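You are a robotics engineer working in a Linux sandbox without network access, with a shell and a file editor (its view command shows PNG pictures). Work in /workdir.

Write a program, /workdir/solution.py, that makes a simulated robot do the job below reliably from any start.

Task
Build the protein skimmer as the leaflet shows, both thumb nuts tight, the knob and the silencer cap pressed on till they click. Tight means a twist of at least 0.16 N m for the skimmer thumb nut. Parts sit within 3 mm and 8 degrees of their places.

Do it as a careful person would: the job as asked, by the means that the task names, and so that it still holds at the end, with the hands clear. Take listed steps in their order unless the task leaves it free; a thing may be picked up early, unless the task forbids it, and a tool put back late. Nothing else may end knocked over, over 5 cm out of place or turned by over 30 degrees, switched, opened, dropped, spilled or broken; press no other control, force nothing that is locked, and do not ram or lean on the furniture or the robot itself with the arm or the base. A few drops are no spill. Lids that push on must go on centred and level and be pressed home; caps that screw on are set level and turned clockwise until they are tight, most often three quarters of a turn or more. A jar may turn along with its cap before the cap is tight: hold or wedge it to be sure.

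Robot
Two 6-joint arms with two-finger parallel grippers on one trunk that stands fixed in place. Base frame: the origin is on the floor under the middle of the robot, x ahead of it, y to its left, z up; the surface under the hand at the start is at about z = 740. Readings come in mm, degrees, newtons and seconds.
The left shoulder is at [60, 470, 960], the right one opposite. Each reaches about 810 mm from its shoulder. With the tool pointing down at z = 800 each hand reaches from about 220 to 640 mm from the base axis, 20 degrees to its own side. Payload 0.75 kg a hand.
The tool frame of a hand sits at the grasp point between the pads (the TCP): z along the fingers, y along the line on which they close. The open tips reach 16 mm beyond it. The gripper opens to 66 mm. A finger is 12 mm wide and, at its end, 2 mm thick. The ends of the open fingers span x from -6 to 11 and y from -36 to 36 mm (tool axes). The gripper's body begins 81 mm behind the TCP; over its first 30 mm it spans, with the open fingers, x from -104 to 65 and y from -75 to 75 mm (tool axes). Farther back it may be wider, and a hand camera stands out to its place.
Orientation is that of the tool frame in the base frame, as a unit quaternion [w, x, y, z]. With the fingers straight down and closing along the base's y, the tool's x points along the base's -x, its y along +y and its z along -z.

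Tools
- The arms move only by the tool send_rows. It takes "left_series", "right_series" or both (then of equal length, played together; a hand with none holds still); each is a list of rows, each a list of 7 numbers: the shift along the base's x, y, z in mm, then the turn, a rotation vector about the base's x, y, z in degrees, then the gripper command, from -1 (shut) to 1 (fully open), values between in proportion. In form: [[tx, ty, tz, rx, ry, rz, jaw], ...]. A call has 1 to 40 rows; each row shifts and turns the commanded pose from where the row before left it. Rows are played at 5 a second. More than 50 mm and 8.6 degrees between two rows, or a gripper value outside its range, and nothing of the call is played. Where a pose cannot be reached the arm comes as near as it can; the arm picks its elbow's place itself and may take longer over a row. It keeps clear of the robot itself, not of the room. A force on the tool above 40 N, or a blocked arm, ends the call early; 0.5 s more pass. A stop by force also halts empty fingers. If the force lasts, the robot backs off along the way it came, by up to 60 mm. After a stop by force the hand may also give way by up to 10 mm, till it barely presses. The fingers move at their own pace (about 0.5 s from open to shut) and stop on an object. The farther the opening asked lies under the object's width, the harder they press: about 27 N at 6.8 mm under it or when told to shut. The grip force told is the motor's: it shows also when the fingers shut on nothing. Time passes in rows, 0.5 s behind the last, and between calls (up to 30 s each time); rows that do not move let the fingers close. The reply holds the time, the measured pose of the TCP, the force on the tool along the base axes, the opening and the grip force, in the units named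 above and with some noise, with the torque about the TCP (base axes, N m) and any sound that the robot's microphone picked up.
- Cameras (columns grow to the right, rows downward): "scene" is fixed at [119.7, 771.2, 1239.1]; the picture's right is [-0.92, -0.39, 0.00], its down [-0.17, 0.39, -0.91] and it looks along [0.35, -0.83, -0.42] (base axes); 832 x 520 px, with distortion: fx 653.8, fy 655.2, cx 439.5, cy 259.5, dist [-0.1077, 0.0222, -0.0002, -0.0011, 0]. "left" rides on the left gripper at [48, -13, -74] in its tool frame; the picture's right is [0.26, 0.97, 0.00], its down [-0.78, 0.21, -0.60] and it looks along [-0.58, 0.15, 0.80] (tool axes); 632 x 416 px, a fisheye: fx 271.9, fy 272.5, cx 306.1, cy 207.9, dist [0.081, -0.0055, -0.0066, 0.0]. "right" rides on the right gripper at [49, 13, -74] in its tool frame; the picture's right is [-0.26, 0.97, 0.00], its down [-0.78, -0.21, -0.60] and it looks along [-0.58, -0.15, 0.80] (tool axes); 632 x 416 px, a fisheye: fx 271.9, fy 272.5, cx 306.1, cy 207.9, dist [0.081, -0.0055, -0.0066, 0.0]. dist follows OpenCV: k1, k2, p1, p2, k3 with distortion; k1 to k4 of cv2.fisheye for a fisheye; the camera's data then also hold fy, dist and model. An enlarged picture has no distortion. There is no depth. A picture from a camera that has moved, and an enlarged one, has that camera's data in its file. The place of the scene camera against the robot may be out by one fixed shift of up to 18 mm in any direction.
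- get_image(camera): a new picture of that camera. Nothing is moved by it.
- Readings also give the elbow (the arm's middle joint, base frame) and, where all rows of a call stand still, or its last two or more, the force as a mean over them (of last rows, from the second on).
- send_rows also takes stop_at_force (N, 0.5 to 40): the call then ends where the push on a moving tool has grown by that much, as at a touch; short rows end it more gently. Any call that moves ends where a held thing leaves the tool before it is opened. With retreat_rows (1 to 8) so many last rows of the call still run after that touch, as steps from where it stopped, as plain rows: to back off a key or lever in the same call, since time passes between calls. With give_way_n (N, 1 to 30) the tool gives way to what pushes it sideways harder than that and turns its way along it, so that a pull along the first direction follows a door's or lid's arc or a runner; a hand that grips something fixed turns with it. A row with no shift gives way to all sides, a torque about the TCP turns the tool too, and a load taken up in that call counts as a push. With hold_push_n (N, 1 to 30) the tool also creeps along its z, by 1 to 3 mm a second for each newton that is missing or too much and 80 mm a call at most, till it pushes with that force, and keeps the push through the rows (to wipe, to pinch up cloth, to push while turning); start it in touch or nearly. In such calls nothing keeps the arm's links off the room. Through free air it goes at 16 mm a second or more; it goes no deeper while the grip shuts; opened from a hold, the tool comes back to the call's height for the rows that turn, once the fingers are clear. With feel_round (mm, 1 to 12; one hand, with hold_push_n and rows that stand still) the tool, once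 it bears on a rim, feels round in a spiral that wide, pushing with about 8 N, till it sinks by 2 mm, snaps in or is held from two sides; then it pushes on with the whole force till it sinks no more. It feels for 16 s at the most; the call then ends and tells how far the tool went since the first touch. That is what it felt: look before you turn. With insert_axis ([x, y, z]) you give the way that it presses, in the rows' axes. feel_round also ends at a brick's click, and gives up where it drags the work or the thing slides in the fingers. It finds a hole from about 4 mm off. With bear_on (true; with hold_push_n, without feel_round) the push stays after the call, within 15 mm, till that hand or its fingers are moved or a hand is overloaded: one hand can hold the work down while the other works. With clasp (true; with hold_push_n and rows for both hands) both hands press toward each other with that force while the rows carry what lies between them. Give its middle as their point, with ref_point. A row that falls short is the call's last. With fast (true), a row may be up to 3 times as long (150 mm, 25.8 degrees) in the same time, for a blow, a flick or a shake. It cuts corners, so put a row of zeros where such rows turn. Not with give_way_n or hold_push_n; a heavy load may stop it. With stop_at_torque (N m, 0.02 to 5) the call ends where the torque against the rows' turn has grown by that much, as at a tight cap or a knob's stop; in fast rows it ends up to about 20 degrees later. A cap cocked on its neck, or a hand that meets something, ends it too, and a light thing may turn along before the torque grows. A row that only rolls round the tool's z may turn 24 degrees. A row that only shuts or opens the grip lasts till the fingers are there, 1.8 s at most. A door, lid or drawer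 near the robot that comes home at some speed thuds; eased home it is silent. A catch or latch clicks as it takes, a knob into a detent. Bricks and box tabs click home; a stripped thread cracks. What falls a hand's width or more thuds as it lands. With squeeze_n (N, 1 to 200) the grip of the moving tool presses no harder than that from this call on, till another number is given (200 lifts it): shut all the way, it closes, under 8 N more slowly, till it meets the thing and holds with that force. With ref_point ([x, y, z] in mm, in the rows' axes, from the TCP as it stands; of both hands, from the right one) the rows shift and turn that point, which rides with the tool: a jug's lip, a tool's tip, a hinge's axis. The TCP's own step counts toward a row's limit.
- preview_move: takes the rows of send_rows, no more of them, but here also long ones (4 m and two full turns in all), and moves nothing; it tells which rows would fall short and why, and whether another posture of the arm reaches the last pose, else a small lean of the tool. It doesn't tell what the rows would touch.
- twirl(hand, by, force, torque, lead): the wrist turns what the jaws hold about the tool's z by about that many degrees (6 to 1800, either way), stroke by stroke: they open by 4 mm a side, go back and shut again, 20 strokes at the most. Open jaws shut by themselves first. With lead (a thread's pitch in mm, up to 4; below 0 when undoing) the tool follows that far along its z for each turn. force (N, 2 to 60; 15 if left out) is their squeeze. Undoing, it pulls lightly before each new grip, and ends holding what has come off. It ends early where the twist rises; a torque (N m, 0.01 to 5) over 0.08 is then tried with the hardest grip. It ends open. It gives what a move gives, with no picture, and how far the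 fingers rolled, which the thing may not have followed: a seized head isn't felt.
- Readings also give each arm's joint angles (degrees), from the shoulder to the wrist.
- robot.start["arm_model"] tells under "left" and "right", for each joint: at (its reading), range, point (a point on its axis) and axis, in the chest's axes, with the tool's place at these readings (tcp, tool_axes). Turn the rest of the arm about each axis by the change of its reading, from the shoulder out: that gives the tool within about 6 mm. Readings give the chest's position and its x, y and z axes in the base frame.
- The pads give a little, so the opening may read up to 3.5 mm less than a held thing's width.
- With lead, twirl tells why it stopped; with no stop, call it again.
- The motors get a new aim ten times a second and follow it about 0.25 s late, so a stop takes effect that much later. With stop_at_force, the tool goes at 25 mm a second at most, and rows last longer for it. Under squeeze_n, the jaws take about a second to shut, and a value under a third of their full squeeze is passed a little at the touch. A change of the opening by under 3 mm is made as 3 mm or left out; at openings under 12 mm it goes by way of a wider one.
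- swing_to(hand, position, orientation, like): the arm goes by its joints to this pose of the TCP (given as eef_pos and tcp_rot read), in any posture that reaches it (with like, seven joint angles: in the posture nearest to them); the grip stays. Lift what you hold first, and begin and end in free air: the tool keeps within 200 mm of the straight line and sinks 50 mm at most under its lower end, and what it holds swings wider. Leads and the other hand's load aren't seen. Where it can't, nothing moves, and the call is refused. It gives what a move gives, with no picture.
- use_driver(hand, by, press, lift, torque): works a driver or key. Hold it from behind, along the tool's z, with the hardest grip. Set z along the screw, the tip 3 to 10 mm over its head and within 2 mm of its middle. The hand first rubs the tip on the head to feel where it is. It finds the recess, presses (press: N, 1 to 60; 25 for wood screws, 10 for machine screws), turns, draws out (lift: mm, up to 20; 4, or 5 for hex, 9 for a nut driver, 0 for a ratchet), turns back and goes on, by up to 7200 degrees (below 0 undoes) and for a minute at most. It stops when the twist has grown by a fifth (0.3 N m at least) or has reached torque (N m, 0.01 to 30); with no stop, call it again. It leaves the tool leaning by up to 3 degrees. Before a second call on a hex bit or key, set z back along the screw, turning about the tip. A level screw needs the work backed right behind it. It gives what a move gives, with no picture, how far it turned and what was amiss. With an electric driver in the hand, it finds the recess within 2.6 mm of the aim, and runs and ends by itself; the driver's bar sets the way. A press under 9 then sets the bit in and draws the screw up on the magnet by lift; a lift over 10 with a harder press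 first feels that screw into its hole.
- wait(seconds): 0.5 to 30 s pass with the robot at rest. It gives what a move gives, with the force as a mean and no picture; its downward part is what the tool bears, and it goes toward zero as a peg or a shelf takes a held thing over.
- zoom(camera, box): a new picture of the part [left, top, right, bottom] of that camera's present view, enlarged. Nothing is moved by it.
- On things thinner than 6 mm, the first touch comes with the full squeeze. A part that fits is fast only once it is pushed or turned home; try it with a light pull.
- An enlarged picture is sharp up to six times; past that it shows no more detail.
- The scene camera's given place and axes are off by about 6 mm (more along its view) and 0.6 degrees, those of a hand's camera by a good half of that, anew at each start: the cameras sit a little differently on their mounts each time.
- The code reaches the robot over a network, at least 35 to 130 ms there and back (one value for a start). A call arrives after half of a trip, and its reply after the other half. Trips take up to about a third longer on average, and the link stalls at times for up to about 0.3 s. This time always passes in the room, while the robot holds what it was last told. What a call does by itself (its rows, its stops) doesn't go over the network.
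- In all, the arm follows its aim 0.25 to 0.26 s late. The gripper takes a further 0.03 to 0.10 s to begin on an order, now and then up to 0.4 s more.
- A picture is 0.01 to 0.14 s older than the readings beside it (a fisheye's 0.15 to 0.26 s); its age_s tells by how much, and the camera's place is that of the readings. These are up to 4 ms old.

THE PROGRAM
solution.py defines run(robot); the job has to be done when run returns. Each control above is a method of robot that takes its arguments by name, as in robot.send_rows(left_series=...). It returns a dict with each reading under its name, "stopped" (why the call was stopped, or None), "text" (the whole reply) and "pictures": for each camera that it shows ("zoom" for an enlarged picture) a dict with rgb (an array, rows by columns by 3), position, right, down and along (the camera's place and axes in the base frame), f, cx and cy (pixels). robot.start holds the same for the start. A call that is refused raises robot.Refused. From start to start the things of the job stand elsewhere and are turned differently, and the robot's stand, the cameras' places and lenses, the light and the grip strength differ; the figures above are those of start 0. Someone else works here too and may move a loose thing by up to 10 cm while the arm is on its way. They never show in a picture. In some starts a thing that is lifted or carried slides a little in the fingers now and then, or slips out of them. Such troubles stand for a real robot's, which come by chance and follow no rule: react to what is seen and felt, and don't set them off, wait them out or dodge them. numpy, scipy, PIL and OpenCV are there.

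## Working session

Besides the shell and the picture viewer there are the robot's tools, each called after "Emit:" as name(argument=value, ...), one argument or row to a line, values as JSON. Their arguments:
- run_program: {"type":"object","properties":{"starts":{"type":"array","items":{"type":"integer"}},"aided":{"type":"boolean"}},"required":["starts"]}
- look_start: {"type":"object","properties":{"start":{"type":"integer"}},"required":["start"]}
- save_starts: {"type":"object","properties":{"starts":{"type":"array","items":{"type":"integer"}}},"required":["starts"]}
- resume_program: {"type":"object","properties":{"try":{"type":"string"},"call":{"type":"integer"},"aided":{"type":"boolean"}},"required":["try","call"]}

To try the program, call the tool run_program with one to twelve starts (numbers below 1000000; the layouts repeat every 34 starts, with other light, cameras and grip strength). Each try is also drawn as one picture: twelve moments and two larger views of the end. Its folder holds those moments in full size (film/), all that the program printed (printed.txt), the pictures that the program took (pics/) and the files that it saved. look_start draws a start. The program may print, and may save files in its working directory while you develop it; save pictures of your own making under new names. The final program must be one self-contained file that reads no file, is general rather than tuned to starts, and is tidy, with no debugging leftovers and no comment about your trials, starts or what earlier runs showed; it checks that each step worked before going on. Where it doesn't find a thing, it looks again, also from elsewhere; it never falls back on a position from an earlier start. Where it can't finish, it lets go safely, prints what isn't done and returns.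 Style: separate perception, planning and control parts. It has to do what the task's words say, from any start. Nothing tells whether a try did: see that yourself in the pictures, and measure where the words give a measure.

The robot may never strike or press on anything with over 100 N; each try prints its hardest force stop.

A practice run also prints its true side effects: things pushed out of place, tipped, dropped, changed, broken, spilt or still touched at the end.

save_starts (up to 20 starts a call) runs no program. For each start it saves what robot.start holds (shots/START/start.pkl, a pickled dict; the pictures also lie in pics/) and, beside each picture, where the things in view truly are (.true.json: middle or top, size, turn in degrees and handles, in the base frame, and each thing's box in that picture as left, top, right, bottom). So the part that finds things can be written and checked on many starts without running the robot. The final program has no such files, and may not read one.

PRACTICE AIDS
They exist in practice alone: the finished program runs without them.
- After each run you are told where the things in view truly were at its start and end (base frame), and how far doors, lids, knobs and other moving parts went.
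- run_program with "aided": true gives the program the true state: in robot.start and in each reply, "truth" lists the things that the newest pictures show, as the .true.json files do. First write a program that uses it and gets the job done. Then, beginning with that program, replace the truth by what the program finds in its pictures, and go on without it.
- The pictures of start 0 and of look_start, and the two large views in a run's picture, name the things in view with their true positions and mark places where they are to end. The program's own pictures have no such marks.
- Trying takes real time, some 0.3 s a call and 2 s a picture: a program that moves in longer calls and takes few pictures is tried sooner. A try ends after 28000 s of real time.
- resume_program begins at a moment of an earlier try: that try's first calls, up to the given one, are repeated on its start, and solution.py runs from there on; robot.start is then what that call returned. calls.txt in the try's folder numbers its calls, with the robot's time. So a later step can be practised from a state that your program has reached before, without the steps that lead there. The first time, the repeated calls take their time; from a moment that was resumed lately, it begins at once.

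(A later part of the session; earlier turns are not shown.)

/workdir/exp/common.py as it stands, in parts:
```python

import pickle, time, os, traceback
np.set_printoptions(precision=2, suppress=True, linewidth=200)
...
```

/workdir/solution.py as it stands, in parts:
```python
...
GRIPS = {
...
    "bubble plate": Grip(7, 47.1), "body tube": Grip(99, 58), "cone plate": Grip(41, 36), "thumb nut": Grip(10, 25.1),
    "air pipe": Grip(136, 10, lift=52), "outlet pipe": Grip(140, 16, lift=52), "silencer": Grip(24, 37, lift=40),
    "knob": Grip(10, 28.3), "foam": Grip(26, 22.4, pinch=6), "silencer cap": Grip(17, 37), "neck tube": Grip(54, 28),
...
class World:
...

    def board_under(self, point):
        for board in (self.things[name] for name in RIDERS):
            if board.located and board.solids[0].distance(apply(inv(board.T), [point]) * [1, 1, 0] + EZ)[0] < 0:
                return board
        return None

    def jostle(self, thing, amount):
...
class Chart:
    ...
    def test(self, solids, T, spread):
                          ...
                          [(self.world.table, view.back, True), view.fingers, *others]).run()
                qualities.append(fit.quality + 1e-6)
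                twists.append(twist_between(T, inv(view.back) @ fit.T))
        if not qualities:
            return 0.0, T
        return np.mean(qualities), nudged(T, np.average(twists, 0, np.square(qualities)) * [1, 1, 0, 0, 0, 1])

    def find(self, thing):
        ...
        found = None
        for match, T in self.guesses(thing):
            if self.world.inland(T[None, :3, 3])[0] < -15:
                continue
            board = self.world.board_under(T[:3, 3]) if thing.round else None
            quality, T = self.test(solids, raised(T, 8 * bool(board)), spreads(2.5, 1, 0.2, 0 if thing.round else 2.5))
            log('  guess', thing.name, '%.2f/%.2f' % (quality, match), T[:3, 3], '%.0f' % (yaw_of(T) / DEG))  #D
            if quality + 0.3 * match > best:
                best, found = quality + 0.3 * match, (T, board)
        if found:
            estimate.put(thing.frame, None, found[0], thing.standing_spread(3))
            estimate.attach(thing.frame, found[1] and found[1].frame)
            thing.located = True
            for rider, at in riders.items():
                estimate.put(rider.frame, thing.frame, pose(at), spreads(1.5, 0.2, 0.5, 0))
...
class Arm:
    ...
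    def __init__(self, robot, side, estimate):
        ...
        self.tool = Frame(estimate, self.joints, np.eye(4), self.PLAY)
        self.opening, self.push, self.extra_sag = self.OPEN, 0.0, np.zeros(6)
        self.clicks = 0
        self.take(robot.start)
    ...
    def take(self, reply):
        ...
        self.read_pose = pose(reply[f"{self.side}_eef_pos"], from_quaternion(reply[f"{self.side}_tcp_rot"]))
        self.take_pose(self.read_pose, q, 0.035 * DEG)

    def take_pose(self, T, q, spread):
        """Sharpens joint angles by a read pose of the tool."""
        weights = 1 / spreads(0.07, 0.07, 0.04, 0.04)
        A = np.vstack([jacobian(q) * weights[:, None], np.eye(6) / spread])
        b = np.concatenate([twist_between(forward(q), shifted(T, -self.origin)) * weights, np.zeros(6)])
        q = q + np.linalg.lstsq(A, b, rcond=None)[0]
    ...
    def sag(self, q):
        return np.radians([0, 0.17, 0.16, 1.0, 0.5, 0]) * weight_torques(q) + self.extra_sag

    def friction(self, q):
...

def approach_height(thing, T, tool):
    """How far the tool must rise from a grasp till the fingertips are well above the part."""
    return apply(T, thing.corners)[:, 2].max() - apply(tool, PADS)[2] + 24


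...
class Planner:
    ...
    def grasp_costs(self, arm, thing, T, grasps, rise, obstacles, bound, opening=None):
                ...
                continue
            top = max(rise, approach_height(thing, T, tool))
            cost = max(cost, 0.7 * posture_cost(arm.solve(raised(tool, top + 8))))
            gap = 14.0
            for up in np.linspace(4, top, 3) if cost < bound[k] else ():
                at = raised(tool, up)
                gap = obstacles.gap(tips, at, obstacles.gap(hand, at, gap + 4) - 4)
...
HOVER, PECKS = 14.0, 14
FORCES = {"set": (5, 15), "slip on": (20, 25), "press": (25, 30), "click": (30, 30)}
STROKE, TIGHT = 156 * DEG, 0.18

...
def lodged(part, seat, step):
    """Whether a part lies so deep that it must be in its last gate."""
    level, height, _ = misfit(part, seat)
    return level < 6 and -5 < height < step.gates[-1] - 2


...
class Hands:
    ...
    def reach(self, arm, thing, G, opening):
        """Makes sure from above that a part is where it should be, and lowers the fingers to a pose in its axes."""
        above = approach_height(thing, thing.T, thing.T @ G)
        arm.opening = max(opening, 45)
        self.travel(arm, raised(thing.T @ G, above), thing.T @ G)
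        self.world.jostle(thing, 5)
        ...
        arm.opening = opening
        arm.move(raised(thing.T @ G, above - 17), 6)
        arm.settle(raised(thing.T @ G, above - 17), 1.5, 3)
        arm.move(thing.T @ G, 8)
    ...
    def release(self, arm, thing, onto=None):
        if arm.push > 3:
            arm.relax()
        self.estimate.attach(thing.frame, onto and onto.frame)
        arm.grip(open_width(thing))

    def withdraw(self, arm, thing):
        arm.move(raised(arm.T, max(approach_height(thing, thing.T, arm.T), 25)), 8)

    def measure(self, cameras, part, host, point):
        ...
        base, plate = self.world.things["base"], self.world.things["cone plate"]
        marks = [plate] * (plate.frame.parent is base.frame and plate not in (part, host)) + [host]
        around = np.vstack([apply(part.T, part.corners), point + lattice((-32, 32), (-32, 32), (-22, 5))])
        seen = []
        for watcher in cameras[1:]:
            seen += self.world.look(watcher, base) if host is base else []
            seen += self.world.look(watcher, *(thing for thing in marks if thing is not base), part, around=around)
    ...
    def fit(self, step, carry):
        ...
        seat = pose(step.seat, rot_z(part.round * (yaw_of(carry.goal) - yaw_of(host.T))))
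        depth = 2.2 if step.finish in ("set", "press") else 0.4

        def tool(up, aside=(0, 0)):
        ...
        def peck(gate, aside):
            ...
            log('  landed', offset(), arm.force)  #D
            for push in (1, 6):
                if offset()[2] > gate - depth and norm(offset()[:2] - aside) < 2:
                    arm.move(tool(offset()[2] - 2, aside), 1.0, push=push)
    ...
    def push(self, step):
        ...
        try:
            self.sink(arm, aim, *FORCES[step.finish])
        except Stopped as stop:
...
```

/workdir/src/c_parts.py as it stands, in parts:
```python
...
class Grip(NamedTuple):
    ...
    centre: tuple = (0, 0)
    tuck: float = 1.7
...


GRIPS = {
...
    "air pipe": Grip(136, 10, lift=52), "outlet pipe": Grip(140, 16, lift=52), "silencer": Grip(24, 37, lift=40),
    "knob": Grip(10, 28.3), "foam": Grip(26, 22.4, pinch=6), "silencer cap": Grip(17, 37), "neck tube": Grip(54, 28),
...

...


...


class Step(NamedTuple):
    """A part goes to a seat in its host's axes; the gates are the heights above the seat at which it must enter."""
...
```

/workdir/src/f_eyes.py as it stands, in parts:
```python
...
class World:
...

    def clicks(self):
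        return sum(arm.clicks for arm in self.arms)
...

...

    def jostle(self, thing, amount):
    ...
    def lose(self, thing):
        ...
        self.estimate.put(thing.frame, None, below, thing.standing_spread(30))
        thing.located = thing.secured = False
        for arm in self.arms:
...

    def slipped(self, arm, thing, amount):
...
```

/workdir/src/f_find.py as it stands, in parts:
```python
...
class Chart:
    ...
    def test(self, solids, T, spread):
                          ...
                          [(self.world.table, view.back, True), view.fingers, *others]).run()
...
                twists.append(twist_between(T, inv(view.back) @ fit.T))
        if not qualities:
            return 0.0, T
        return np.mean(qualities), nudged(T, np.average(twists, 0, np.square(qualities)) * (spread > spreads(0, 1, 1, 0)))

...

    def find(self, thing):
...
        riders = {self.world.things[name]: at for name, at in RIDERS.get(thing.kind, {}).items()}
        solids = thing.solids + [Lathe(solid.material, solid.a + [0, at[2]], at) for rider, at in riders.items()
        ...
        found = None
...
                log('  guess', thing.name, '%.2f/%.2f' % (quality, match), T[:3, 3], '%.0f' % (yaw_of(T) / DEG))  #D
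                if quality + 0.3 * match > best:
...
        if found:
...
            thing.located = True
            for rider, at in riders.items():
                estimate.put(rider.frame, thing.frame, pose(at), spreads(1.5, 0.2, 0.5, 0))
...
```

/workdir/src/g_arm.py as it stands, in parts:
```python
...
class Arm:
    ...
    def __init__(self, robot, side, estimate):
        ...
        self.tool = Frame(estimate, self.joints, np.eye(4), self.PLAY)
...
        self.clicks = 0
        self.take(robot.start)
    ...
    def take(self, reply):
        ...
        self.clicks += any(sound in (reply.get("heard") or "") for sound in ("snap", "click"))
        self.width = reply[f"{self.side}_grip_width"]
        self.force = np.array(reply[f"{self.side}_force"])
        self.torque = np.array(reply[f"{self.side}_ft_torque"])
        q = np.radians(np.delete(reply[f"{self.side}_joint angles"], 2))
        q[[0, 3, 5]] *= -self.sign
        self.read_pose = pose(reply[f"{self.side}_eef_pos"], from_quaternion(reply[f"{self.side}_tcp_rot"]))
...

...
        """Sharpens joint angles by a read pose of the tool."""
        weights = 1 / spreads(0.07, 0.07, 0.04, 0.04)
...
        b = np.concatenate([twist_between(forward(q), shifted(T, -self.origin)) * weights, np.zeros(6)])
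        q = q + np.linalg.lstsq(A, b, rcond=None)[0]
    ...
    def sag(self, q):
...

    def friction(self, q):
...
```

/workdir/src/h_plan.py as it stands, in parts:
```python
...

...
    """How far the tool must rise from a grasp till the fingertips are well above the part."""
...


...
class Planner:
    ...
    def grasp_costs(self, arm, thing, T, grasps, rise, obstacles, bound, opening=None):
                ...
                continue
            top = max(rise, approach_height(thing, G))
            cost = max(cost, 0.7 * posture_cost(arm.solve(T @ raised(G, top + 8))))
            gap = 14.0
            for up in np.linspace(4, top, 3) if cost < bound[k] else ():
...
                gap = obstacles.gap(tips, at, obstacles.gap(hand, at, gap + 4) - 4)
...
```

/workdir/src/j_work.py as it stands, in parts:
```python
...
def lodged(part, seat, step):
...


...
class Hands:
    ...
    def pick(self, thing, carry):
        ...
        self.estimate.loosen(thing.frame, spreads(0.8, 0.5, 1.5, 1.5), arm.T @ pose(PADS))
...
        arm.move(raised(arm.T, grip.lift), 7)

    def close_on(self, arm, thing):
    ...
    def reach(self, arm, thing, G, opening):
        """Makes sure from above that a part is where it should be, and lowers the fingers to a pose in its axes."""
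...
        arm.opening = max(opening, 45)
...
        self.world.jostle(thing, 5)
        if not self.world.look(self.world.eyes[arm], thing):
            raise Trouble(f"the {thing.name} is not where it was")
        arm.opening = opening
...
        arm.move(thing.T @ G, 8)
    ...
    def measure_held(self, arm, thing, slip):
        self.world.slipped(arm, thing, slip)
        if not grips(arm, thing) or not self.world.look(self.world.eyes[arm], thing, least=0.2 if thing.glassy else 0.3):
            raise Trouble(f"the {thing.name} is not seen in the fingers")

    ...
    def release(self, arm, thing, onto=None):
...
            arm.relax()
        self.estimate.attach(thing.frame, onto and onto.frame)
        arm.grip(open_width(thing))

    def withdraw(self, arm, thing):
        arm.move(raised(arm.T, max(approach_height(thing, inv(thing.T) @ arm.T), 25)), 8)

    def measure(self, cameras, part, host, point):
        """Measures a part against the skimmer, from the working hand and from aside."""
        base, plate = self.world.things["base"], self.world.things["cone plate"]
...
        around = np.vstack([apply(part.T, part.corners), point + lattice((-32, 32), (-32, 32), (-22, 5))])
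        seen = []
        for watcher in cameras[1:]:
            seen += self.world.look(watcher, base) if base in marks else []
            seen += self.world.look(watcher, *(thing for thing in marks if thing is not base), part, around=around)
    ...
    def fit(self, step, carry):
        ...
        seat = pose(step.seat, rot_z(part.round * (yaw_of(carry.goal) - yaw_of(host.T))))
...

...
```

```bash
cd /workdir; python3 - <<'E'
import sys; sys.path.insert(0,'tools')
from ed import sub
sub('src/c_parts.py','''    tuck: float = 1.7
''','''    tuck: float = 1.7
    weight: float = 0.0
''','''    "base": Grip(17, 50.3, centre=(0, -10)), "large seal": Grip(4.3, 3.1, wall=27.6, tuck=3), "pump": Grip(30, 40),
    "bubble plate": Grip(7, 47.1), "body tube": Grip(99, 58), "cone plate": Grip(41, 36), "thumb nut": Grip(10, 25.1),
''','''    "base": Grip(17, 50.3, centre=(0, -10), weight=4.2), "large seal": Grip(4.3, 3.1, wall=27.6, tuck=3),
    "pump": Grip(30, 40), "bubble plate": Grip(7, 47.1), "body tube": Grip(99, 58),
    "cone plate": Grip(41, 36, weight=1.3), "thumb nut": Grip(10, 25.1),
''')
sub('src/g_arm.py','''        self.opening, self.push, self.extra_sag = self.OPEN, 0.0, np.zeros(6)
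''','''        self.opening, self.push, self.load, self.extra_sag = self.OPEN, 0.0, 0.0, np.zeros(6)
''','''        return np.radians([0, 0.17, 0.16, 1.0, 0.5, 0]) * weight_torques(q) + self.extra_sag
''','''        by_load = -self.load * jacobian(q)[2] / self.STIFFNESS
        return np.radians([0, 0.17, 0.16, 1.0, 0.5, 0]) * weight_torques(q) + by_load + self.extra_sag
''','''        self.take_pose(self.read_pose, q, 0.035 * DEG)

    def take_pose(self, T, q, spread):
        """Sharpens joint angles by a read pose of the tool."""
        weights = 1 / spreads(0.07, 0.07, 0.04, 0.04)
        A = np.vstack([jacobian(q) * weights[:, None], np.eye(6) / spread])
''','''        self.take_pose(self.read_pose, q)

    def take_pose(self, T, q):
        """Sharpens joint angles by a read pose of the tool."""
        weights = 1 / spreads(0.07, 0.07, 0.04, 0.04)
        A = np.vstack([jacobian(q) * weights[:, None], np.eye(6) / (0.035 * DEG)])
''')
sub('src/h_plan.py','''def approach_height(thing, T, tool):
    """How far the tool must rise from a grasp till the fingertips are well above the part."""
    return apply(T, thing.corners)[:, 2].max() - apply(tool, PADS)[2] + 24
''','''def approach_height(thing, G):
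    """How far the tool must rise from a grasp till the fingertips are well above the part."""
    return thing.height - apply(G, PADS)[2] + 24
''','approach_height(thing, T, tool))','approach_height(thing, G))','arm.solve(raised(tool, top + 8))','arm.solve(T @ raised(G, top + 8))','at = raised(tool, up)','at = T @ raised(G, up)')
sub('src/j_work.py','''    """Whether a part lies so deep that it must be in its last gate."""
    level, height, _ = misfit(part, seat)
    return level < 6 and -5 < height < step.gates[-1] - 2
''','''    """Whether a part lies so deep all round that it must be in its last gate."""
    level, height, tilt = misfit(part, seat)
    return level < 6 and -5 < height + part.radius * math.sin(tilt * DEG) < step.gates[-1] - 2
''',
'''        arm.move(raised(arm.T, grip.lift), 7)
''','''        arm.load = grip.weight
        arm.move(raised(arm.T, grip.lift), 7)
''',
'''        above = approach_height(thing, thing.T, thing.T @ G)
''','''        above = approach_height(thing, G)
''','self.travel(arm, raised(thing.T @ G, above), thing.T @ G)','self.travel(arm, thing.T @ raised(G, above), thing.T @ G)',
'arm.move(raised(thing.T @ G, above - 17), 6)','arm.move(thing.T @ raised(G, above - 17), 6)',
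'arm.settle(raised(thing.T @ G, above - 17), 1.5, 3)','arm.settle(thing.T @ raised(G, above - 17), 1.5, 3)',
'approach_height(thing, thing.T, arm.T)','approach_height(thing, inv(thing.T) @ arm.T)',
'not self.world.look(self.world.eyes[arm], thing):\n            raise Trouble(f"the {thing.name} is not seen in','not self.world.look(self.world.eyes[arm], thing, least=0.2 if thing.glassy else 0.3):\n            raise Trouble(f"the {thing.name} is not seen in',
'''        if arm.push > 3:
            arm.relax()
        self.estimate.attach(thing.frame, onto and onto.frame)
''','''        if arm.push > 3 or arm.load:
            arm.load = 0.0
            arm.relax()
        self.estimate.attach(thing.frame, onto and onto.frame)
''',
'''        marks = [plate] * (plate.frame.parent is base.frame and plate not in (part, host)) + [host]
''','''        marks = list(dict.fromkeys([plate if plate.frame.parent is base.frame and plate is not part else base, host]))
''','if host is base else []','if base in marks else []',
'''        def inside(gate):
            level, height, tilt = misfit(part, host.T @ seat)
            return level < 1.2 + 1.7 * depth and tilt < 4 and height < gate - depth
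''','''        def inside(gate):
            level, height, tilt = misfit(part, host.T @ seat)
            return level < leeway and tilt < 1.2 * leeway + 1 and height < gate - depth
''',
'''        depth = 2.2 if step.finish in ("set", "press") else 0.4
''','''        depth, leeway = FINISHES[step.finish].depth, FINISHES[step.finish].leeway
''',
'''            for push in (1, 6):
''','''            for push in (1, 3 if step.finish == "slip on" else 6):
''',
'''                belief *= 1 - 0.8 * np.exp(-((places - landed) ** 2).sum(1) / 1.3)
''','''                if offset()[2] > gate - depth:
                    belief *= 1 - 0.8 * np.exp(-((places - landed) ** 2).sum(1) / 1.3)
''',
'''            places = lattice(*[np.arange(-3, 3.1, 0.25)] * 2)
''','''            places = lattice(*[np.arange(-3, 3.1, 0.25)] * 2)
            places = places[np.linalg.norm(places, axis=1) < leeway - 0.3]
''',
'''FORCES = {"set": (5, 15), "slip on": (20, 25), "press": (25, 30), "click": (30, 30)}
''','','*FORCES[step.finish]','*FINISHES[step.finish].forces')
sub('src/c_parts.py','''class Step(NamedTuple):''','''class Finish(NamedTuple):
    """How deep and how near the middle a part lies once it has entered, and the least and most force that push it home."""
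    depth: float
    leeway: float
    forces: tuple = ()


FINISHES = {"set": Finish(2.2, 5, (5, 15)), "press": Finish(2.2, 5, (25, 30)), "click": Finish(0.4, 1.9, (30, 30)),
            "slip on": Finish(0.5, 1.1, (20, 25)), "screw": Finish(0.4, 1.9)}


class Step(NamedTuple):''')
sub('src/f_eyes.py','''    def board_under(self, point):
        for board in (self.things[name] for name in RIDERS):
            if board.located and board.solids[0].distance(apply(inv(board.T), [point]) * [1, 1, 0] + EZ)[0] < 0:
                return board
        return None
''','''    def thing_under(self, point, radius):
        """A thing on the table that reaches into a circle round a point, or None."""
        return next((thing for thing in self.located() if thing.frame.parent is None
                     and np.linalg.norm((apply(thing.T, cloud(thing.kind)) - point)[:, :2], axis=1).min() < radius), None)
''','''        thing.located = thing.secured = False
''','''        thing.located = thing.secured = False
        for arm in self.arms:
            arm.load = sum(GRIPS[held.kind].weight for held in self.located() if self.holder(held) is arm)
''')
sub('src/f_find.py','''                qualities.append(fit.quality + 1e-6)
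''','''                qualities.append(fit.quality * (fit.count > 20) + 1e-6)
''','np.square(qualities)) * [1, 1, 0, 0, 0, 1])','np.square(qualities)) * (spread > spreads(0, 1, 1, 0)))',
'''            if self.world.inland(T[None, :3, 3])[0] < -15:
                continue
            board = self.world.board_under(T[:3, 3]) if thing.round else None
            quality, T = self.test(solids, raised(T, 8 * bool(board)), spreads(2.5, 1, 0.2, 0 if thing.round else 2.5))
            log('  guess', thing.name, '%.2f/%.2f' % (quality, match), T[:3, 3], '%.0f' % (yaw_of(T) / DEG))  #D
            if quality + 0.3 * match > best:
                best, found = quality + 0.3 * match, (T, board)
        if found:
            estimate.put(thing.frame, None, found[0], thing.standing_spread(3))
            estimate.attach(thing.frame, found[1] and found[1].frame)
            thing.located = True
''','''            for T, spread in self.rests(thing, place):
                quality, T = self.test(solids, T, np.maximum(spread, spreads(2.5, 1, 0.2, 0)))
                log('  guess', thing.name, '%.2f/%.2f' % (quality, match), T[:3, 3], '%.0f' % (yaw_of(T) / DEG))  #D
                if quality + 0.3 * match > best:
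                    best, found = quality + 0.3 * match, (T, spread)
        if found:
            estimate.put(thing.frame, None, *found)
            thing.located = True
''','for match, T in self.guesses(thing):','for match, place in self.guesses(thing):',
'''    def find(self, thing):
        """Locates a thing that stands upright on the table or on a board, if the views show it."""
''','''    def rests(self, thing, T):
        """Poses, with their spreads, in which a thing may rest at a place: on the table, or on what stands there."""
        if self.world.inland(T[None, :3, 3])[0] > -15:
            yield T, thing.standing_spread(3)
        if thing.round and not thing.glassy and self.world.thing_under(T[:3, 3], thing.radius - 3):
            for height in (8, 16):
                yield raised(T, height), spreads(3, 2.5, 50 / thing.height, 0)

    def find(self, thing):
        """Locates a thing that stands on the table or on another thing, if the views show it."""
''')
E
grep -n "centred" src/k_job.py
```

```text
236:        centred = level < 2.8 and tilt < (20 if step.finish == "slip on" else 7)
237:        if part.frame.parent is not host.frame or not (centred or lodged(part, host.T @ pose(step.seat), step)):
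```

```bash
cd /workdir; python3 - <<'E'
import sys; sys.path.insert(0,'tools')
from ed import sub
sub('src/k_job.py','''    def view(self, camera, point, half):''','''    def cameras_beside(self, point, radius):
        """One after the other, the two cameras, each just brought to where it sees a point from the side."""
        for arm in self.world.arms:
            self.hands.go_home(arm)
            yield from self.hands.watch(arm, point, radius)[1:]

    def view(self, camera, point, half):''',
'''        for arm in self.world.arms:
            self.hands.go_home(arm)
            for camera in self.hands.watch(arm, base.T[:3, 3] + 170 * EZ, 60)[1:]:
                self.world.look(camera, base, *parts[:4], least=0.4)
                self.world.look(camera, *parts[4:], around=base.T[:3, 3] + lattice((-70, 70), (-70, 70), (125, 265)), least=0.4)
''','''        for camera in self.cameras_beside(base.T[:3, 3] + 170 * EZ, 60):
            self.world.look(camera, base, *parts[:4], least=0.4)
            self.world.look(camera, *parts[4:], around=base.T[:3, 3] + lattice((-70, 70), (-70, 70), (125, 265)), least=0.4)
''',
'''    def search(self, thing):''','''    def finds_at_seat(self, step):
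        """Looks for a part all along the way into its seat; a seal may also hang askew on the rim."""
        part, host = self.world.things[step.part], self.world.things[step.host]
        reach, views = part.radius + 25, []
        around = apply(host.T, step.seat + lattice((-reach, reach), (-reach, reach), (-15, step.gates[0] + part.height)))
        for camera in self.cameras_beside(apply(host.T, step.seat + step.gates[0] * EZ), part.radius):
            self.world.look(camera, *self.world.marks(part, host))
            views.append(View(camera, self.world.picture(camera, around)))
        seat, chart = host.T @ pose(step.seat), Chart(self.world, views)
        guesses = [raised(seat, up) for up in np.linspace(0, step.gates[0], int(step.gates[0] / 9) + 2)]
        if step.finish == "slip on":
            guesses += [seat @ pose((step.gates[0] - 4) * EZ, rot_z(spin) @ rot_y(tilt * DEG))
                        for tilt, spins in ((22, SPINS[::4]), (46, SPINS[::2])) for spin in spins]
        spread = spreads(2, 3, min(60 / part.height, 8), 0)
        quality, T = max((chart.test(part.solids, T, spread) for T in guesses), key=lambda tested: tested[0])
        log('  at seat', part.name, '%.2f' % quality, np.array(misfit(SimpleNamespace(T=T, round=True), seat)))  #D
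        if quality > (0.38 if part.glassy else 0.48):
            self.estimate.put(part.frame, host.frame, inv(host.T) @ T, spread / 2)
            part.located = True
            return True
        return False

    def search(self, thing):''',
'''            self.insist(self.things[step.part], lambda: self.advance(step))
''','''            self.insist(self.things[step.part], lambda: self.advance(step), step)
''','def insist(self, thing, advance):','def insist(self, thing, advance, step=None):','self.recover(thing)','self.recover(thing, step)',
'''    def recover(self, thing):
''','''    def recover(self, thing, step):
        """Gets the hands clear, and finds out where the skimmer and a part are now."""
''',
'''        if not arm:
            self.world.jostle(thing, 20)
            if not thing.located or not self.scout.sees(thing):
                self.scout.search(thing)
''','''        if not arm:
            at_seat = step and norm((thing.T[:3, 3] - apply(self.things[step.host].T, step.seat))[:2]) < 50
            if not (self.scout.finds_at_seat(step) if at_seat else thing.located and self.scout.sees(thing)):
                self.scout.search(thing)
''',
'''        """Whether a thing shows about where it is thought to be."""
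''','''        """Whether a thing shows about where it is thought to be."""
        self.world.jostle(thing, 20)
''',
'''        centred = level < 2.8 and tilt < (20 if step.finish == "slip on" else 7)
''','''        centred = level < 2.2 and tilt < 7
''',
'''            if self.find_missing(views):
                return
        self.survey()
''','''            if self.find_missing(views):
                return
        self.survey()
''')
sub('src/j_work.py','''        base, plate = self.world.things["base"], self.world.things["cone plate"]
        marks = list(dict.fromkeys([plate if plate.frame.parent is base.frame and plate is not part else base, host]))
''','''        base, marks = self.world.things["base"], self.world.marks(part, host)
''')
sub('src/f_eyes.py','''    def clicks(self):''','''    def marks(self, part, host):
        """The things of the skimmer against which a part is measured."""
        base, plate = self.things["base"], self.things["cone plate"]
        return list(dict.fromkeys([plate if plate.frame.parent is base.frame and plate is not part else base, host]))

    def clicks(self):''')
sub('src/k_job.py','''        base, plate = self.world.things["base"], self.world.things["cone plate"]
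        mark = plate if plate.frame.parent is base.frame else base
''','''        base = self.world.things["base"]
        mark = self.world.marks(doubted, base)[0]
''','def check_skimmer(self):','def check_skimmer(self, doubted):','self.scout.check_skimmer()','self.scout.check_skimmer(thing)',
'''        """Locates the base anew with all that is on it; it may have been moved."""''','''        """Locates the base anew with all that is on it, but not by a part that is in doubt; it may have been moved."""''')
sub('exp/common.py','import pickle,','from types import SimpleNamespace\nimport pickle,')
E
cat > exp/r3.py <<'E'
def main(r):
    now=r.start; w=restore(r,RUN,CK); J=Job(w); step=LEAFLET[FIRST]; part=w.things[step.part]; host=w.things[step.host]
    for a in w.arms: a.opening=a.width; a.anchor()
    w.estimate.put(part.frame,host.frame,pose(step.seat),spreads(1,1,1,0))
    J.planner.reserved=[(w.things['base'],w.things['base'].T)]
    try:
        J.recover(part,step); J.build(LEAFLET[FIRST:LAST]); log('ALL DONE')
    except Trouble as t: log('GAVE UP',t)
E
echo "RUN,CK,FIRST,LAST='031_start12',145,0,1" > /tmp/args.py; sh tools/mk.sh /tmp/args.py exp/r3.py; python3 -c "import solution"; sed -n '186,190p' runs/031_start12/calls.txt | cut -c1-80
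```

```text
186 267.7 s zoom
187 268.2 s zoom
188 268.8 s zoom
189 270.7 s send_rows
190 272.0 s send_rows
```

Emit:
resume_program(
  try="031_start12",
  call=186,
  aided=true,
)

```text
start 12: the program ran to its end; ended at 435 s after 113 calls; force stops 0; side effects: none; picture: runs/032_start12/film.png
truly, at the start (base frame, mm): skimmer base middle [469.0, 65.0, 812.0], turned -2.0 degrees; large seal middle [315.0, 354.0, 759.0], turned -95.0 degrees; skimmer pump middle [415.0, 377.0, 768.0], turned -162.0 degrees; bubble plate middle [558.0, 518.0, 746.0], turned -124.0 degrees; body tube middle [414.0, 190.0, 795.0], turned -159.0 degrees; cone plate middle [583.0, 339.0, 765.0], turned -113.0 degrees; outlet pipe middle [592.0, -55.0, 823.0], turned -90.0 degrees; air pipe middle [591.0, -105.0, 820.0], turned -90.0 degrees; air silencer middle [561.0, -189.0, 766.0], turned -179.0 degrees; silencer foam middle [305.0, 40.0, 756.0], turned -39.0 degrees; neck tube middle [517.0, -60.0, 772.0], turned 6.0 degrees; small seal middle [307.0, 275.0, 759.0], turned -95.0 degrees; collection cup middle [479.0, -142.0, 770.0], turned 61.0 degrees; cup lid middle [339.0, -206.0, 753.0], turned 130.0 degrees; skimmer thumb nut middle [397.0, -73.0, 748.0], turned 77.0 degrees; skimmer thumb nut middle [291.0, 94.0, 748.0], turned -117.0 degrees
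truly, at the end (base frame, mm): skimmer base middle [360.0, 0.0, 812.0], turned -120.0 degrees; large seal middle [352.0, 5.0, 755.0], turned -146.0 degrees; skimmer pump middle [415.0, 377.0, 768.0], turned -162.0 degrees; body tube middle [414.0, 190.0, 795.0], turned -159.0 degrees; cone plate middle [583.0, 339.0, 765.0], turned -113.0 degrees; outlet pipe middle [592.0, -55.0, 823.0], turned -90.0 degrees; air pipe middle [591.0, -105.0, 820.0], turned -90.0 degrees; air silencer middle [561.0, -189.0, 766.0], turned -179.0 degrees; silencer foam middle [472.0, -239.0, 756.0], turned -52.0 degrees; neck tube middle [517.0, -60.0, 772.0], turned 6.0 degrees; small seal middle [307.0, 275.0, 759.0], turned -95.0 degrees; collection cup middle [479.0, -142.0, 770.0], turned 61.0 degrees; cup lid middle [339.0, -206.0, 753.0], turned 130.0 degrees; skimmer thumb nut middle [469.0, -317.0, 748.0], turned 48.0 degrees; skimmer thumb nut middle [291.0, 94.0, 748.0], turned -117.0 degrees; level knob middle [306.0, 169.0, 749.0], turned -71.0 degrees
```

```bash
cd /workdir; sh tools/l.sh 032_start12 | cut -d' ' -f1,3- | cut -c1-90; sed -i 's/sys.stdout; w=restore/sys.stdout; w=restore/' tools/rp.py; echo "RUN,CK,FIRST,LAST='031_start2',1263,14,15" > /tmp/args.py; sh tools/mk.sh /tmp/args.py exp/r3.py
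```

```text
165 at seat large seal 0.70 [ 2.71 6.27 13.68]
165 CHECKPOINT 0 large seal
165 pick large seal left lean 10 cost 5.7
172 at [ 0.37 0.5 0.23 0.13 -0.01 -0.08]
173 width 2.5
183 measured [ 0.63 1.56 23.65] tilt 1.0 F [0.1 0.1 2.3]
186 aligned [0. 0.] [-0.43 0.49 13.25]
187 landed [-0.06 0.22 11.44] [ 10.8 -15. -3.6]
188 pushed 1 [-0.54 -0.22 9.83] [-9.4 12.4 2.3]
192 measured [-0.62 -0.32 9.9 ] tilt 0.1 F [-8.7 11. 2.9]
198 FITTED large seal [-0.64 -0.28 6.98] tilt 8.0 False
198 pick large seal right lean 0 cost 4.3
206 at [ 0.48 -0.46 -0.01 -0.05 0.09 -0.13]
207 width 2.6
216 measured [-0.27 -0.15 22.95] tilt 0.7 F [-1.1 -2.7 2.3]
220 aligned [0. 0.] [ 0.42 -0.33 12.23]
221 landed [0.68 0.34 9.1 ] [0.3 0.9 3.8]
225 measured [0.78 0.4 9.78] tilt 1.0 F [0.8 0.9 3.7]
231 FITTED large seal [0.78 0.37 9.67] tilt 1.1 False
231 push large seal right lean 0
245 sink 0.0 [ 0.2 -0.46 8.83] [0.9 1.9 9.1]
246 sink 5.0 [ 0.44 -0.49 8.11] [ 3.5 5.1 11.8]
247 sink 10.0 [0.23 0.17 5.53] [ 2.5 2.7 11.2]
248 sink 10.0 [-0.09 0.15 2.55] [ 3.6 5.1 13.5]
249 sink 10.0 [0.18 0.02 0.37] [ -5.6 -10.2 13.3]
250 sink 10.0 [-0.08 -0.06 0.3 ] [ 7.5 13.2 3.4]
251 sink 15.0 [ 0.01 -0.03 -0.35] [-5.4 -9.3 19.3]
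252 sink 20.0 [-0.18 -0.33 -0.21] [ 8. 12.5 11.1]
258 PUSHED large seal [-0.06 0.14 0.04] tilt 0.1 True to -0.1
258 CHECKPOINT end
258 ALL DONE
```

Emit:
resume_program(
  try="031_start2",
  call=1346,
  aided=true,
)

```text
start 2: the program ran to its end; ended at 2324 s after 241 calls; force stops 0; side effects: none; picture: runs/033_start2/film.png
truly, at the start (base frame, mm): skimmer base middle [423.0, 88.0, 812.0], turned 179.0 degrees; large seal middle [319.0, 308.0, 759.0], turned -77.0 degrees; skimmer pump middle [622.0, 27.0, 768.0], turned 52.0 degrees; bubble plate middle [465.0, 322.0, 746.0], turned 40.0 degrees; body tube middle [624.0, 325.0, 795.0], turned 111.0 degrees; cone plate middle [587.0, 172.0, 765.0], turned -86.0 degrees; outlet pipe middle [581.0, -107.0, 823.0], turned -91.0 degrees; air pipe middle [581.0, -157.0, 820.0], turned -91.0 degrees; air silencer middle [618.0, -306.0, 758.0], turned -5.0 degrees; silencer foam middle [440.0, -79.0, 756.0], turned -165.0 degrees; neck tube middle [489.0, -98.0, 772.0], turned 68.0 degrees; small seal middle [337.0, 230.0, 759.0], turned -77.0 degrees; collection cup middle [495.0, -332.0, 770.0], turned 146.0 degrees; cup lid middle [308.0, -137.0, 753.0], turned 81.0 degrees; skimmer thumb nut middle [542.0, -36.0, 748.0], turned -125.0 degrees; skimmer thumb nut middle [429.0, -214.0, 748.0], turned 154.0 degrees
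truly, at the end (base frame, mm): skimmer base middle [350.0, 15.0, 812.0], turned -117.0 degrees; large seal middle [341.0, 20.0, 754.0], turned -73.0 degrees; skimmer pump middle [341.0, 20.0, 780.0], turned 75.0 degrees; bubble plate middle [341.0, 19.0, 798.0], turned -14.0 degrees; body tube middle [341.0, 19.0, 812.0], turned 68.0 degrees; cone plate middle [354.0, 13.0, 892.0], turned -117.0 degrees; outlet pipe middle [361.0, -43.0, 827.0], turned -51.0 degrees; air pipe middle [404.0, 39.0, 825.0], turned -82.0 degrees; air silencer middle [405.0, 39.0, 903.0], turned 46.0 degrees; neck tube middle [349.0, -15.0, 927.0], turned -173.0 degrees; small seal middle [348.0, 12.0, 937.0], turned -22.0 degrees; collection cup middle [495.0, -332.0, 770.0], turned 146.0 degrees; cup lid middle [308.0, -137.0, 753.0], turned 81.0 degrees; skimmer thumb nut middle [372.0, 78.0, 884.0], turned -55.0 degrees; skimmer thumb nut middle [311.0, -39.0, 884.0], turned 136.0 degrees; level knob middle [361.0, -43.0, 899.0], turned 174.0 degrees
the small seal is not seen where it should be; looking again
the left hand met something; looking again
the left hand met something; looking again
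no hand can carry the small seal; looking again
no hand can carry the small seal; looking again
no hand can carry the small seal; looking again
no hand can carry the small seal; looking again
no hand can carry the small seal; looking again
no hand can carry the small seal; looking again
no hand can carry the small seal; looking again
no hand can carry the small seal; looking again
```

```bash
cd /workdir; sh tools/l.sh 033_start2 | cut -d' ' -f1,3- | cut -c1-90 | head -30; python3 tools/tr.py 033_start2 1280 1345 'small seal' 'neck tube' | tr -s ' ' | head -40; ls runs/033_start2/fits | head -30 | tr '\n' ' '
```

```text
1283 at seat small seal 0.83 [ 2.28 43.75 43.04]
1283 CHECKPOINT 14 small seal
1283 pick small seal left lean 0 cost 4.0
1290 at [-0.16 -0.32 -0.38 0.14 -0.01 -0.05]
1291 width 4.0
1299 measured [ 1.67 -1.92 63.9 ] tilt 0.5 F [ 9.8 -12.5 1.8]
1302 aligned [0. 0.] [ 0.09 0.62 51.85]
1303 landed [ 0. -0.56 46.57] [ 1.4 -1.4 4. ]
1306 measured [-0.37 -0.31 46.92] tilt 0.2 F [ 1.8 -2.5 2.9]
1311 FITTED small seal [-2.19 -0.15 32.53] tilt 8.4 False
1311 push small seal left lean 0
1318 TROUBLE the small seal is not seen where it should be
1335 at seat small seal 0.75 [ 4.43 19.5 34.06]
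1335 push small seal left lean 0
1343 TROUBLE the left hand met something
1360 at seat small seal 0.77 [ 5.33 18.5 33.8 ]
1360 push small seal left lean 0
1368 TROUBLE the left hand met something
1385 at seat small seal 0.61 [ 7.97 17.53 35.1 ]
1385 TROUBLE no hand can carry the small seal
1402 at seat small seal 0.59 [ 8.36 17.86 34.28]
1402 TROUBLE no hand can carry the small seal
1419 at seat small seal 0.61 [ 8.05 18.05 34.34]
1419 TROUBLE no hand can carry the small seal
1436 at seat small seal 0.65 [ 8.38 17.6 34.34]
1436 TROUBLE no hand can carry the small seal
1453 at seat small seal 0.67 [ 8.28 17.14 34.15]
1453 TROUBLE no hand can carry the small seal
1470 at seat small seal 0.56 [ 8.32 18.48 34.01]
1470 TROUBLE no hand can carry the small seal
1280 small seal [ 0.1 -13.42 203. 243. -134. ]
1280 neck tube [ -0.82 -9.4 163. 227. 88. ]
1291 small seal [ 1.45 -13.85 204. 243. -130. ]
1291 neck tube [ 0.07 -8.94 163. 227. 91. ]
1292 small seal [ 0.99 -12.96 228. 267. -130. ]
1292 neck tube [ -0.39 -8.05 187. 251. 91. ]
1293 neck tube [ -0.39 -8.05 187. 252. 91. ]
1295 small seal [ 0.98 -10.73 241. 247. -24. ]
1295 neck tube [ 14.32 -1.68 185. 256. -161. ]
1296 small seal [ 0.08 -11.18 241. 247. -24. ]
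1296 neck tube [ 13.43 -2.13 185. 256. -161. ]
1300 small seal [ -2.15 -11.2 229. 235. -23. ]
1300 neck tube [ 12.54 -2.59 172. 244. -161. ]
1301 small seal [ -2.61 -10.31 230. 235. -23. ]
1301 neck tube [ 12.09 -1.7 173. 244. -161. ]
1302 small seal [ -1.73 -7.62 229. 235. -23. ]
1302 neck tube [ 12.96 0.99 173. 244. -161. ]
1303 small seal [ -0.82 -9.4 224. 230. -23. ]
1303 neck tube [ 12.98 -1.24 168. 239. -161. ]
1306 small seal [ -1.71 -9.85 224. 230. -23. ]
1306 neck tube [ 12.98 -1.24 167. 239. -161. ]
1307 small seal [ 0.03 -4.47 182. 216. -21. ]
1307 neck tube [ 22.29 9.11 164. 213. -172. ]
1338 small seal [ 0.03 -4.47 182. 215. -21. ]
1338 neck tube [ 23.18 9.57 164. 212. -173. ]
1339 small seal [ 0.03 -4.47 181. 215. -21. ]
1342 small seal [ 0.92 -4.02 182. 215. -21. ]
1342 neck tube [ 24.07 10.02 164. 212. -173. ]
1343 small seal [ 0.92 -4.02 181. 215. -21. ]
1273.jpg 1277.jpg 1282.jpg 1286.jpg 1294.jpg 1298.jpg 1299.jpg 1305.jpg 1306.jpg 1310.jpg 1311.jpg 1317.jpg 1318.jpg 1325.jpg 1329.jpg 1334.jpg 1340.jpg 1341.jpg 1350.jpg 1354.jpg 1359.jpg 1365.jpg 1366.jpg 1375.jpg 1379.jpg 1384.jpg 1392.jpg 1396.jpg 1401.jpg 1409.jpg 
```

```bash
cd /workdir; python3 tools/tr.py 032_start12 186 198 'large seal' | tr -s ' '; python3 tools/mv.py 032_start12 left 186 196 | tr -s ' ' | cut -c1-150; sh tools/f.sh 032_start12 4 0.7 191 192 197 198 224 225 230 231; python3 - <<'E'
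import pickle
L=pickle.load(open('/workdir/runs/032_start12/log.pkl','rb'))
print([t for t in L[60]['rep']['truth'] if 'large' in t['name'] or 'base' in t['name']])
E
```

```text
186 large seal [ 1.04 -9.79 25. 30. 49. ]
187 large seal [ 0.17 -10.29 23. 29. 49. ]
188 large seal [-0.33 -9.43 22. 27. 49. ]
193 large seal [ 0.54 -8.93 15. 28. 49. ]
186 send 1 [369.7 -17.9 781.3] F [-4. 5. 2.] w 2.6 miss [-0.1 -0.7 -0.4] err [-0.05 0.49 -0.9 0.03 0.73] got-aim [0.98 0.37 0.41]
187 send 3 [369.7 -17.3 779.8] F [ 11. -15. -4.] w 2.6 miss [-0.2 -0. 2.1] err [-0.03 -0.5 0.58 0.03 -0.4 ] got-aim [ 2.1 0.5 -0.19]
188 send 3 [370.3 -17.7 778.1] F [-9. 12. 2.] w 2.6 miss [ 0.4 -0.4 0.5] err [ 0. -0.04 -0.02 0.02 -0.09] got-aim [ 0.48 0.79 -0.13]
189 wait [370.4 -17.8 777.9] F [-9. 11. 3.] w 2.6 q [ 54.9 56.9 52.2 8.4 68.2 -82.9]
193 send [371.9 -18.9 779.6] F [ 6. -6. 0.] w 14.6 q [ 54.8 56.8 52.2 8.3 67.7 -82.9]
194 send 4 [373. -19.1 806.8] F [ 3. -4. -5.] w 14.6 miss [ 0.8 -0.2 2.3] err [ 0.02 -0.47 0.49 0.11 -0.51] got-aim [ 2.17 1.38 -0.53]
195 wait [373.1 -19.3 808. ] F [ 2. -4. -4.] w 14.6 q [ 54.8 54. 52. 8. 70.1 -82.5]
[{'name': 'skimmer base', 'centre': [361.0, 1.0, 812.0], 'size': [180.0, 120.0, 144.0], 'yaw': -120.0, 'tilt': 0, 'foot_top_z': [740.0, 884.0]}, {'name': 'large seal', 'centre': [353.0, 5.0, 761.0], 'size': [58.0, 58.0, 5.0], 'yaw': 49.0, 'tilt': 8, 'foot_top_z': [755.0, 768.0]}]
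```

View /tmp/m.png

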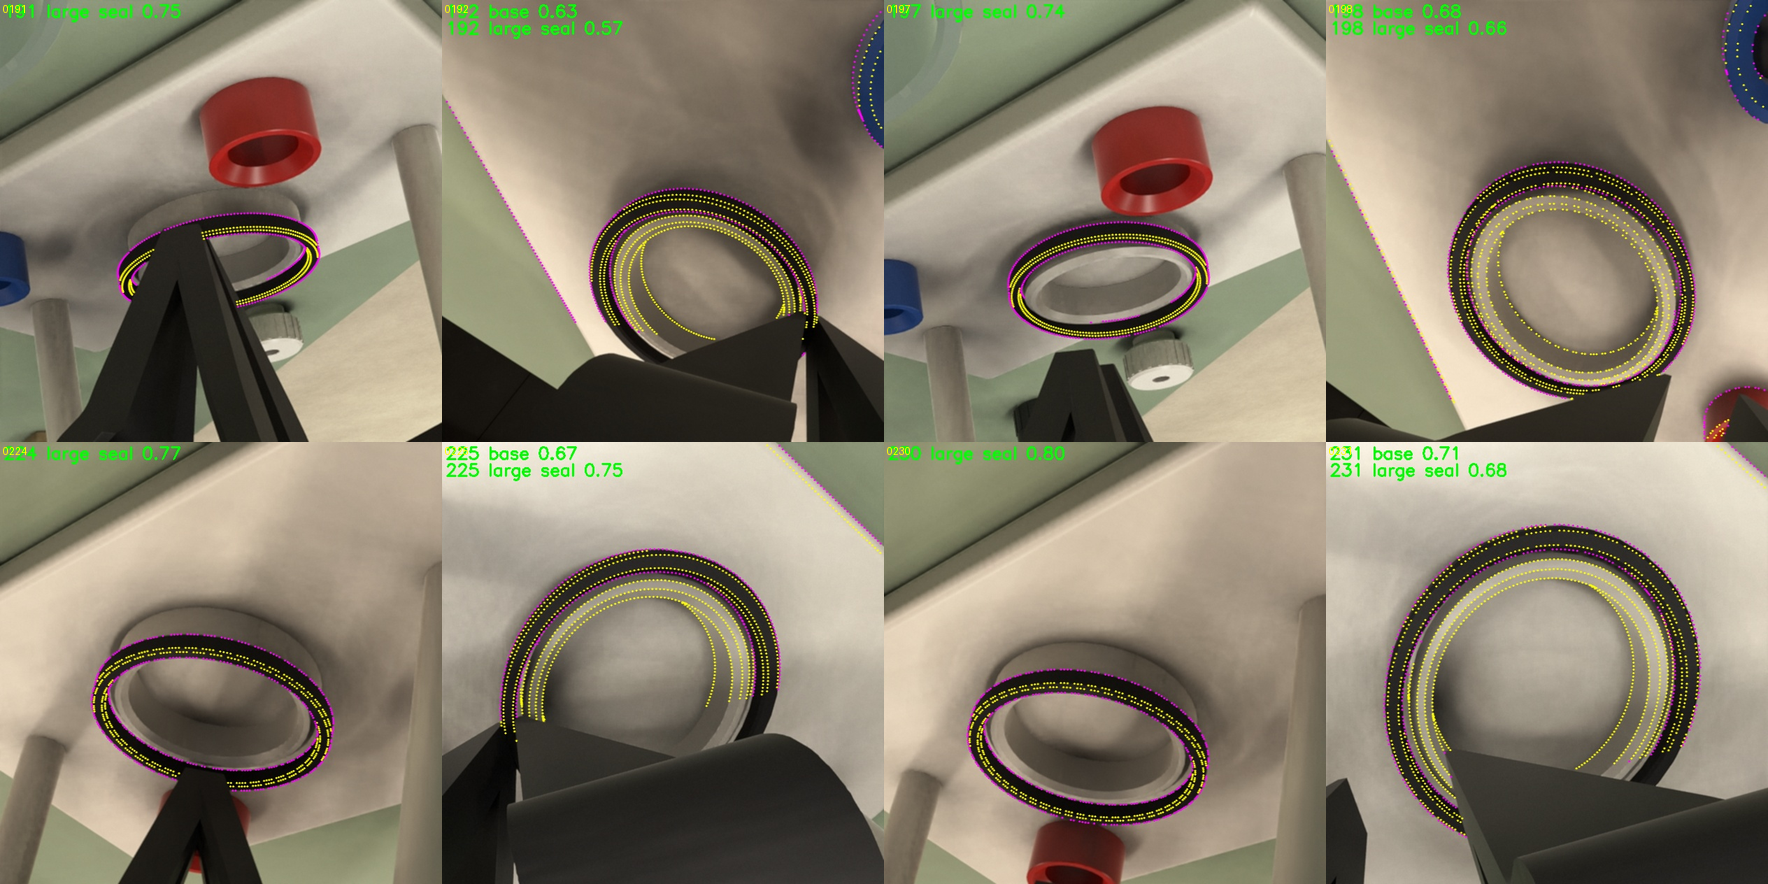

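```bash
cd /workdir; cat > /tmp/b.py <<'E'
import sys,re,collections; sys.path.insert(0,'/workdir/tools')
from lib import *
D=[];Q=[]
for k in (3,4,5,7,9,13):
    L=load('031_start%d'%k); last=L[0]['rep']; prev={}
    for e in L[1:]:
        if e['call']=='zoom': continue
        for s in ('left','right'):
            rows=e['kw'].get(s+'_series')
            if rows and len(rows)==1 and 'want' not in e:
                d=np.subtract(e['rep'][s+'_eef_pos'],last[s+'_eef_pos']); D.append([norm(d),np.abs(rows[0][:6]).max(),e['rep'][s+'_grip_width']-last[s+'_grip_width']]); Q.append(np.delete(np.subtract(e['rep'][s+'_joint angles'],last[s+'_joint angles']),2))
        last=e['rep']
D=np.array(D);Q=np.array(Q)
for nm,m in (('open',D[:,2]>0),('close',D[:,2]<0)):
    print(nm,m.sum(),np.percentile(D[m,0],[10,25,50,75,90,97]),'nonzero rows',(D[m,1]>0).mean(),Q[m].mean(0),Q[m].std(0))
print(Q[D[:,2]>0][:25])
E
python3 /tmp/b.py
```

```text
open 217 [0.19 0.41 0.81 1.35 2.08 3.37] nonzero rows 0.009216589861751152 [ 0.    0.02  0.03 -0.02 -0.01  0.04] [0.06 0.11 0.1  0.14 0.22 0.32]
close 217 [0.32 0.45 0.65 1.07 1.58 2.12] nonzero rows 0.009216589861751152 [-0.02  0.01 -0.01 -0.01 -0.01  0.01] [0.07 0.09 0.15 0.18 0.2  0.21]
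[[ 0.   0.2  0.  -0.5 -0.2  0.1]
 [ 0.   0.   0.1  0.2 -0.5  0. ]
 [ 0.   0.   0.   0.  -0.2  0. ]
 [ 0.   0.   0.  -0.2 -0.1  0. ]
 [ 0.   0.   0.   0.2  0.   0. ]
 [ 0.   0.  -0.2  0.1  0.2  0. ]
 [ 0.   0.   0.   0.1  0.3  0. ]
 [ 0.  -0.1  0.3  0.  -0.2  0.3]
 [ 0.   0.   0.1 -0.1  0.   0.1]
 [ 0.1  0.   0.1  0.   0.1  0.7]
 [ 0.  -0.1  0.   0.1  0.4  0. ]
 [ 0.   0.   0.  -0.1 -0.1  0.6]
 [ 0.  -0.1  0.   0.   0.   0.3]
 [ 0.1  0.   0.  -0.1  0.   0. ]
 [ 0.   0.3  0.   0.   0.2  0.8]
 [ 0.   0.   0.2 -0.1  0.  -0.2]
 [ 0.   0.   0.  -0.2  0.1 -0.3]
 [ 0.  -0.1  0.3 -0.1  0.1  0. ]
 [ 0.   0.   0.   0.2  0.4 -0.7]
 [ 0.   0.   0.  -0.1  0.3 -0.4]
 [ 0.   0.   0.  -0.1  0.2  0. ]
 [ 0.  -0.1  0.1 -0.2  0.1  0. ]
 [ 0.   0.   0.  -0.1  0.4  0. ]
 [ 0.   0.3  0.  -0.2 -0.2 -0.8]
 [ 0.   0.   0.   0.  -0.4  0. ]]
```

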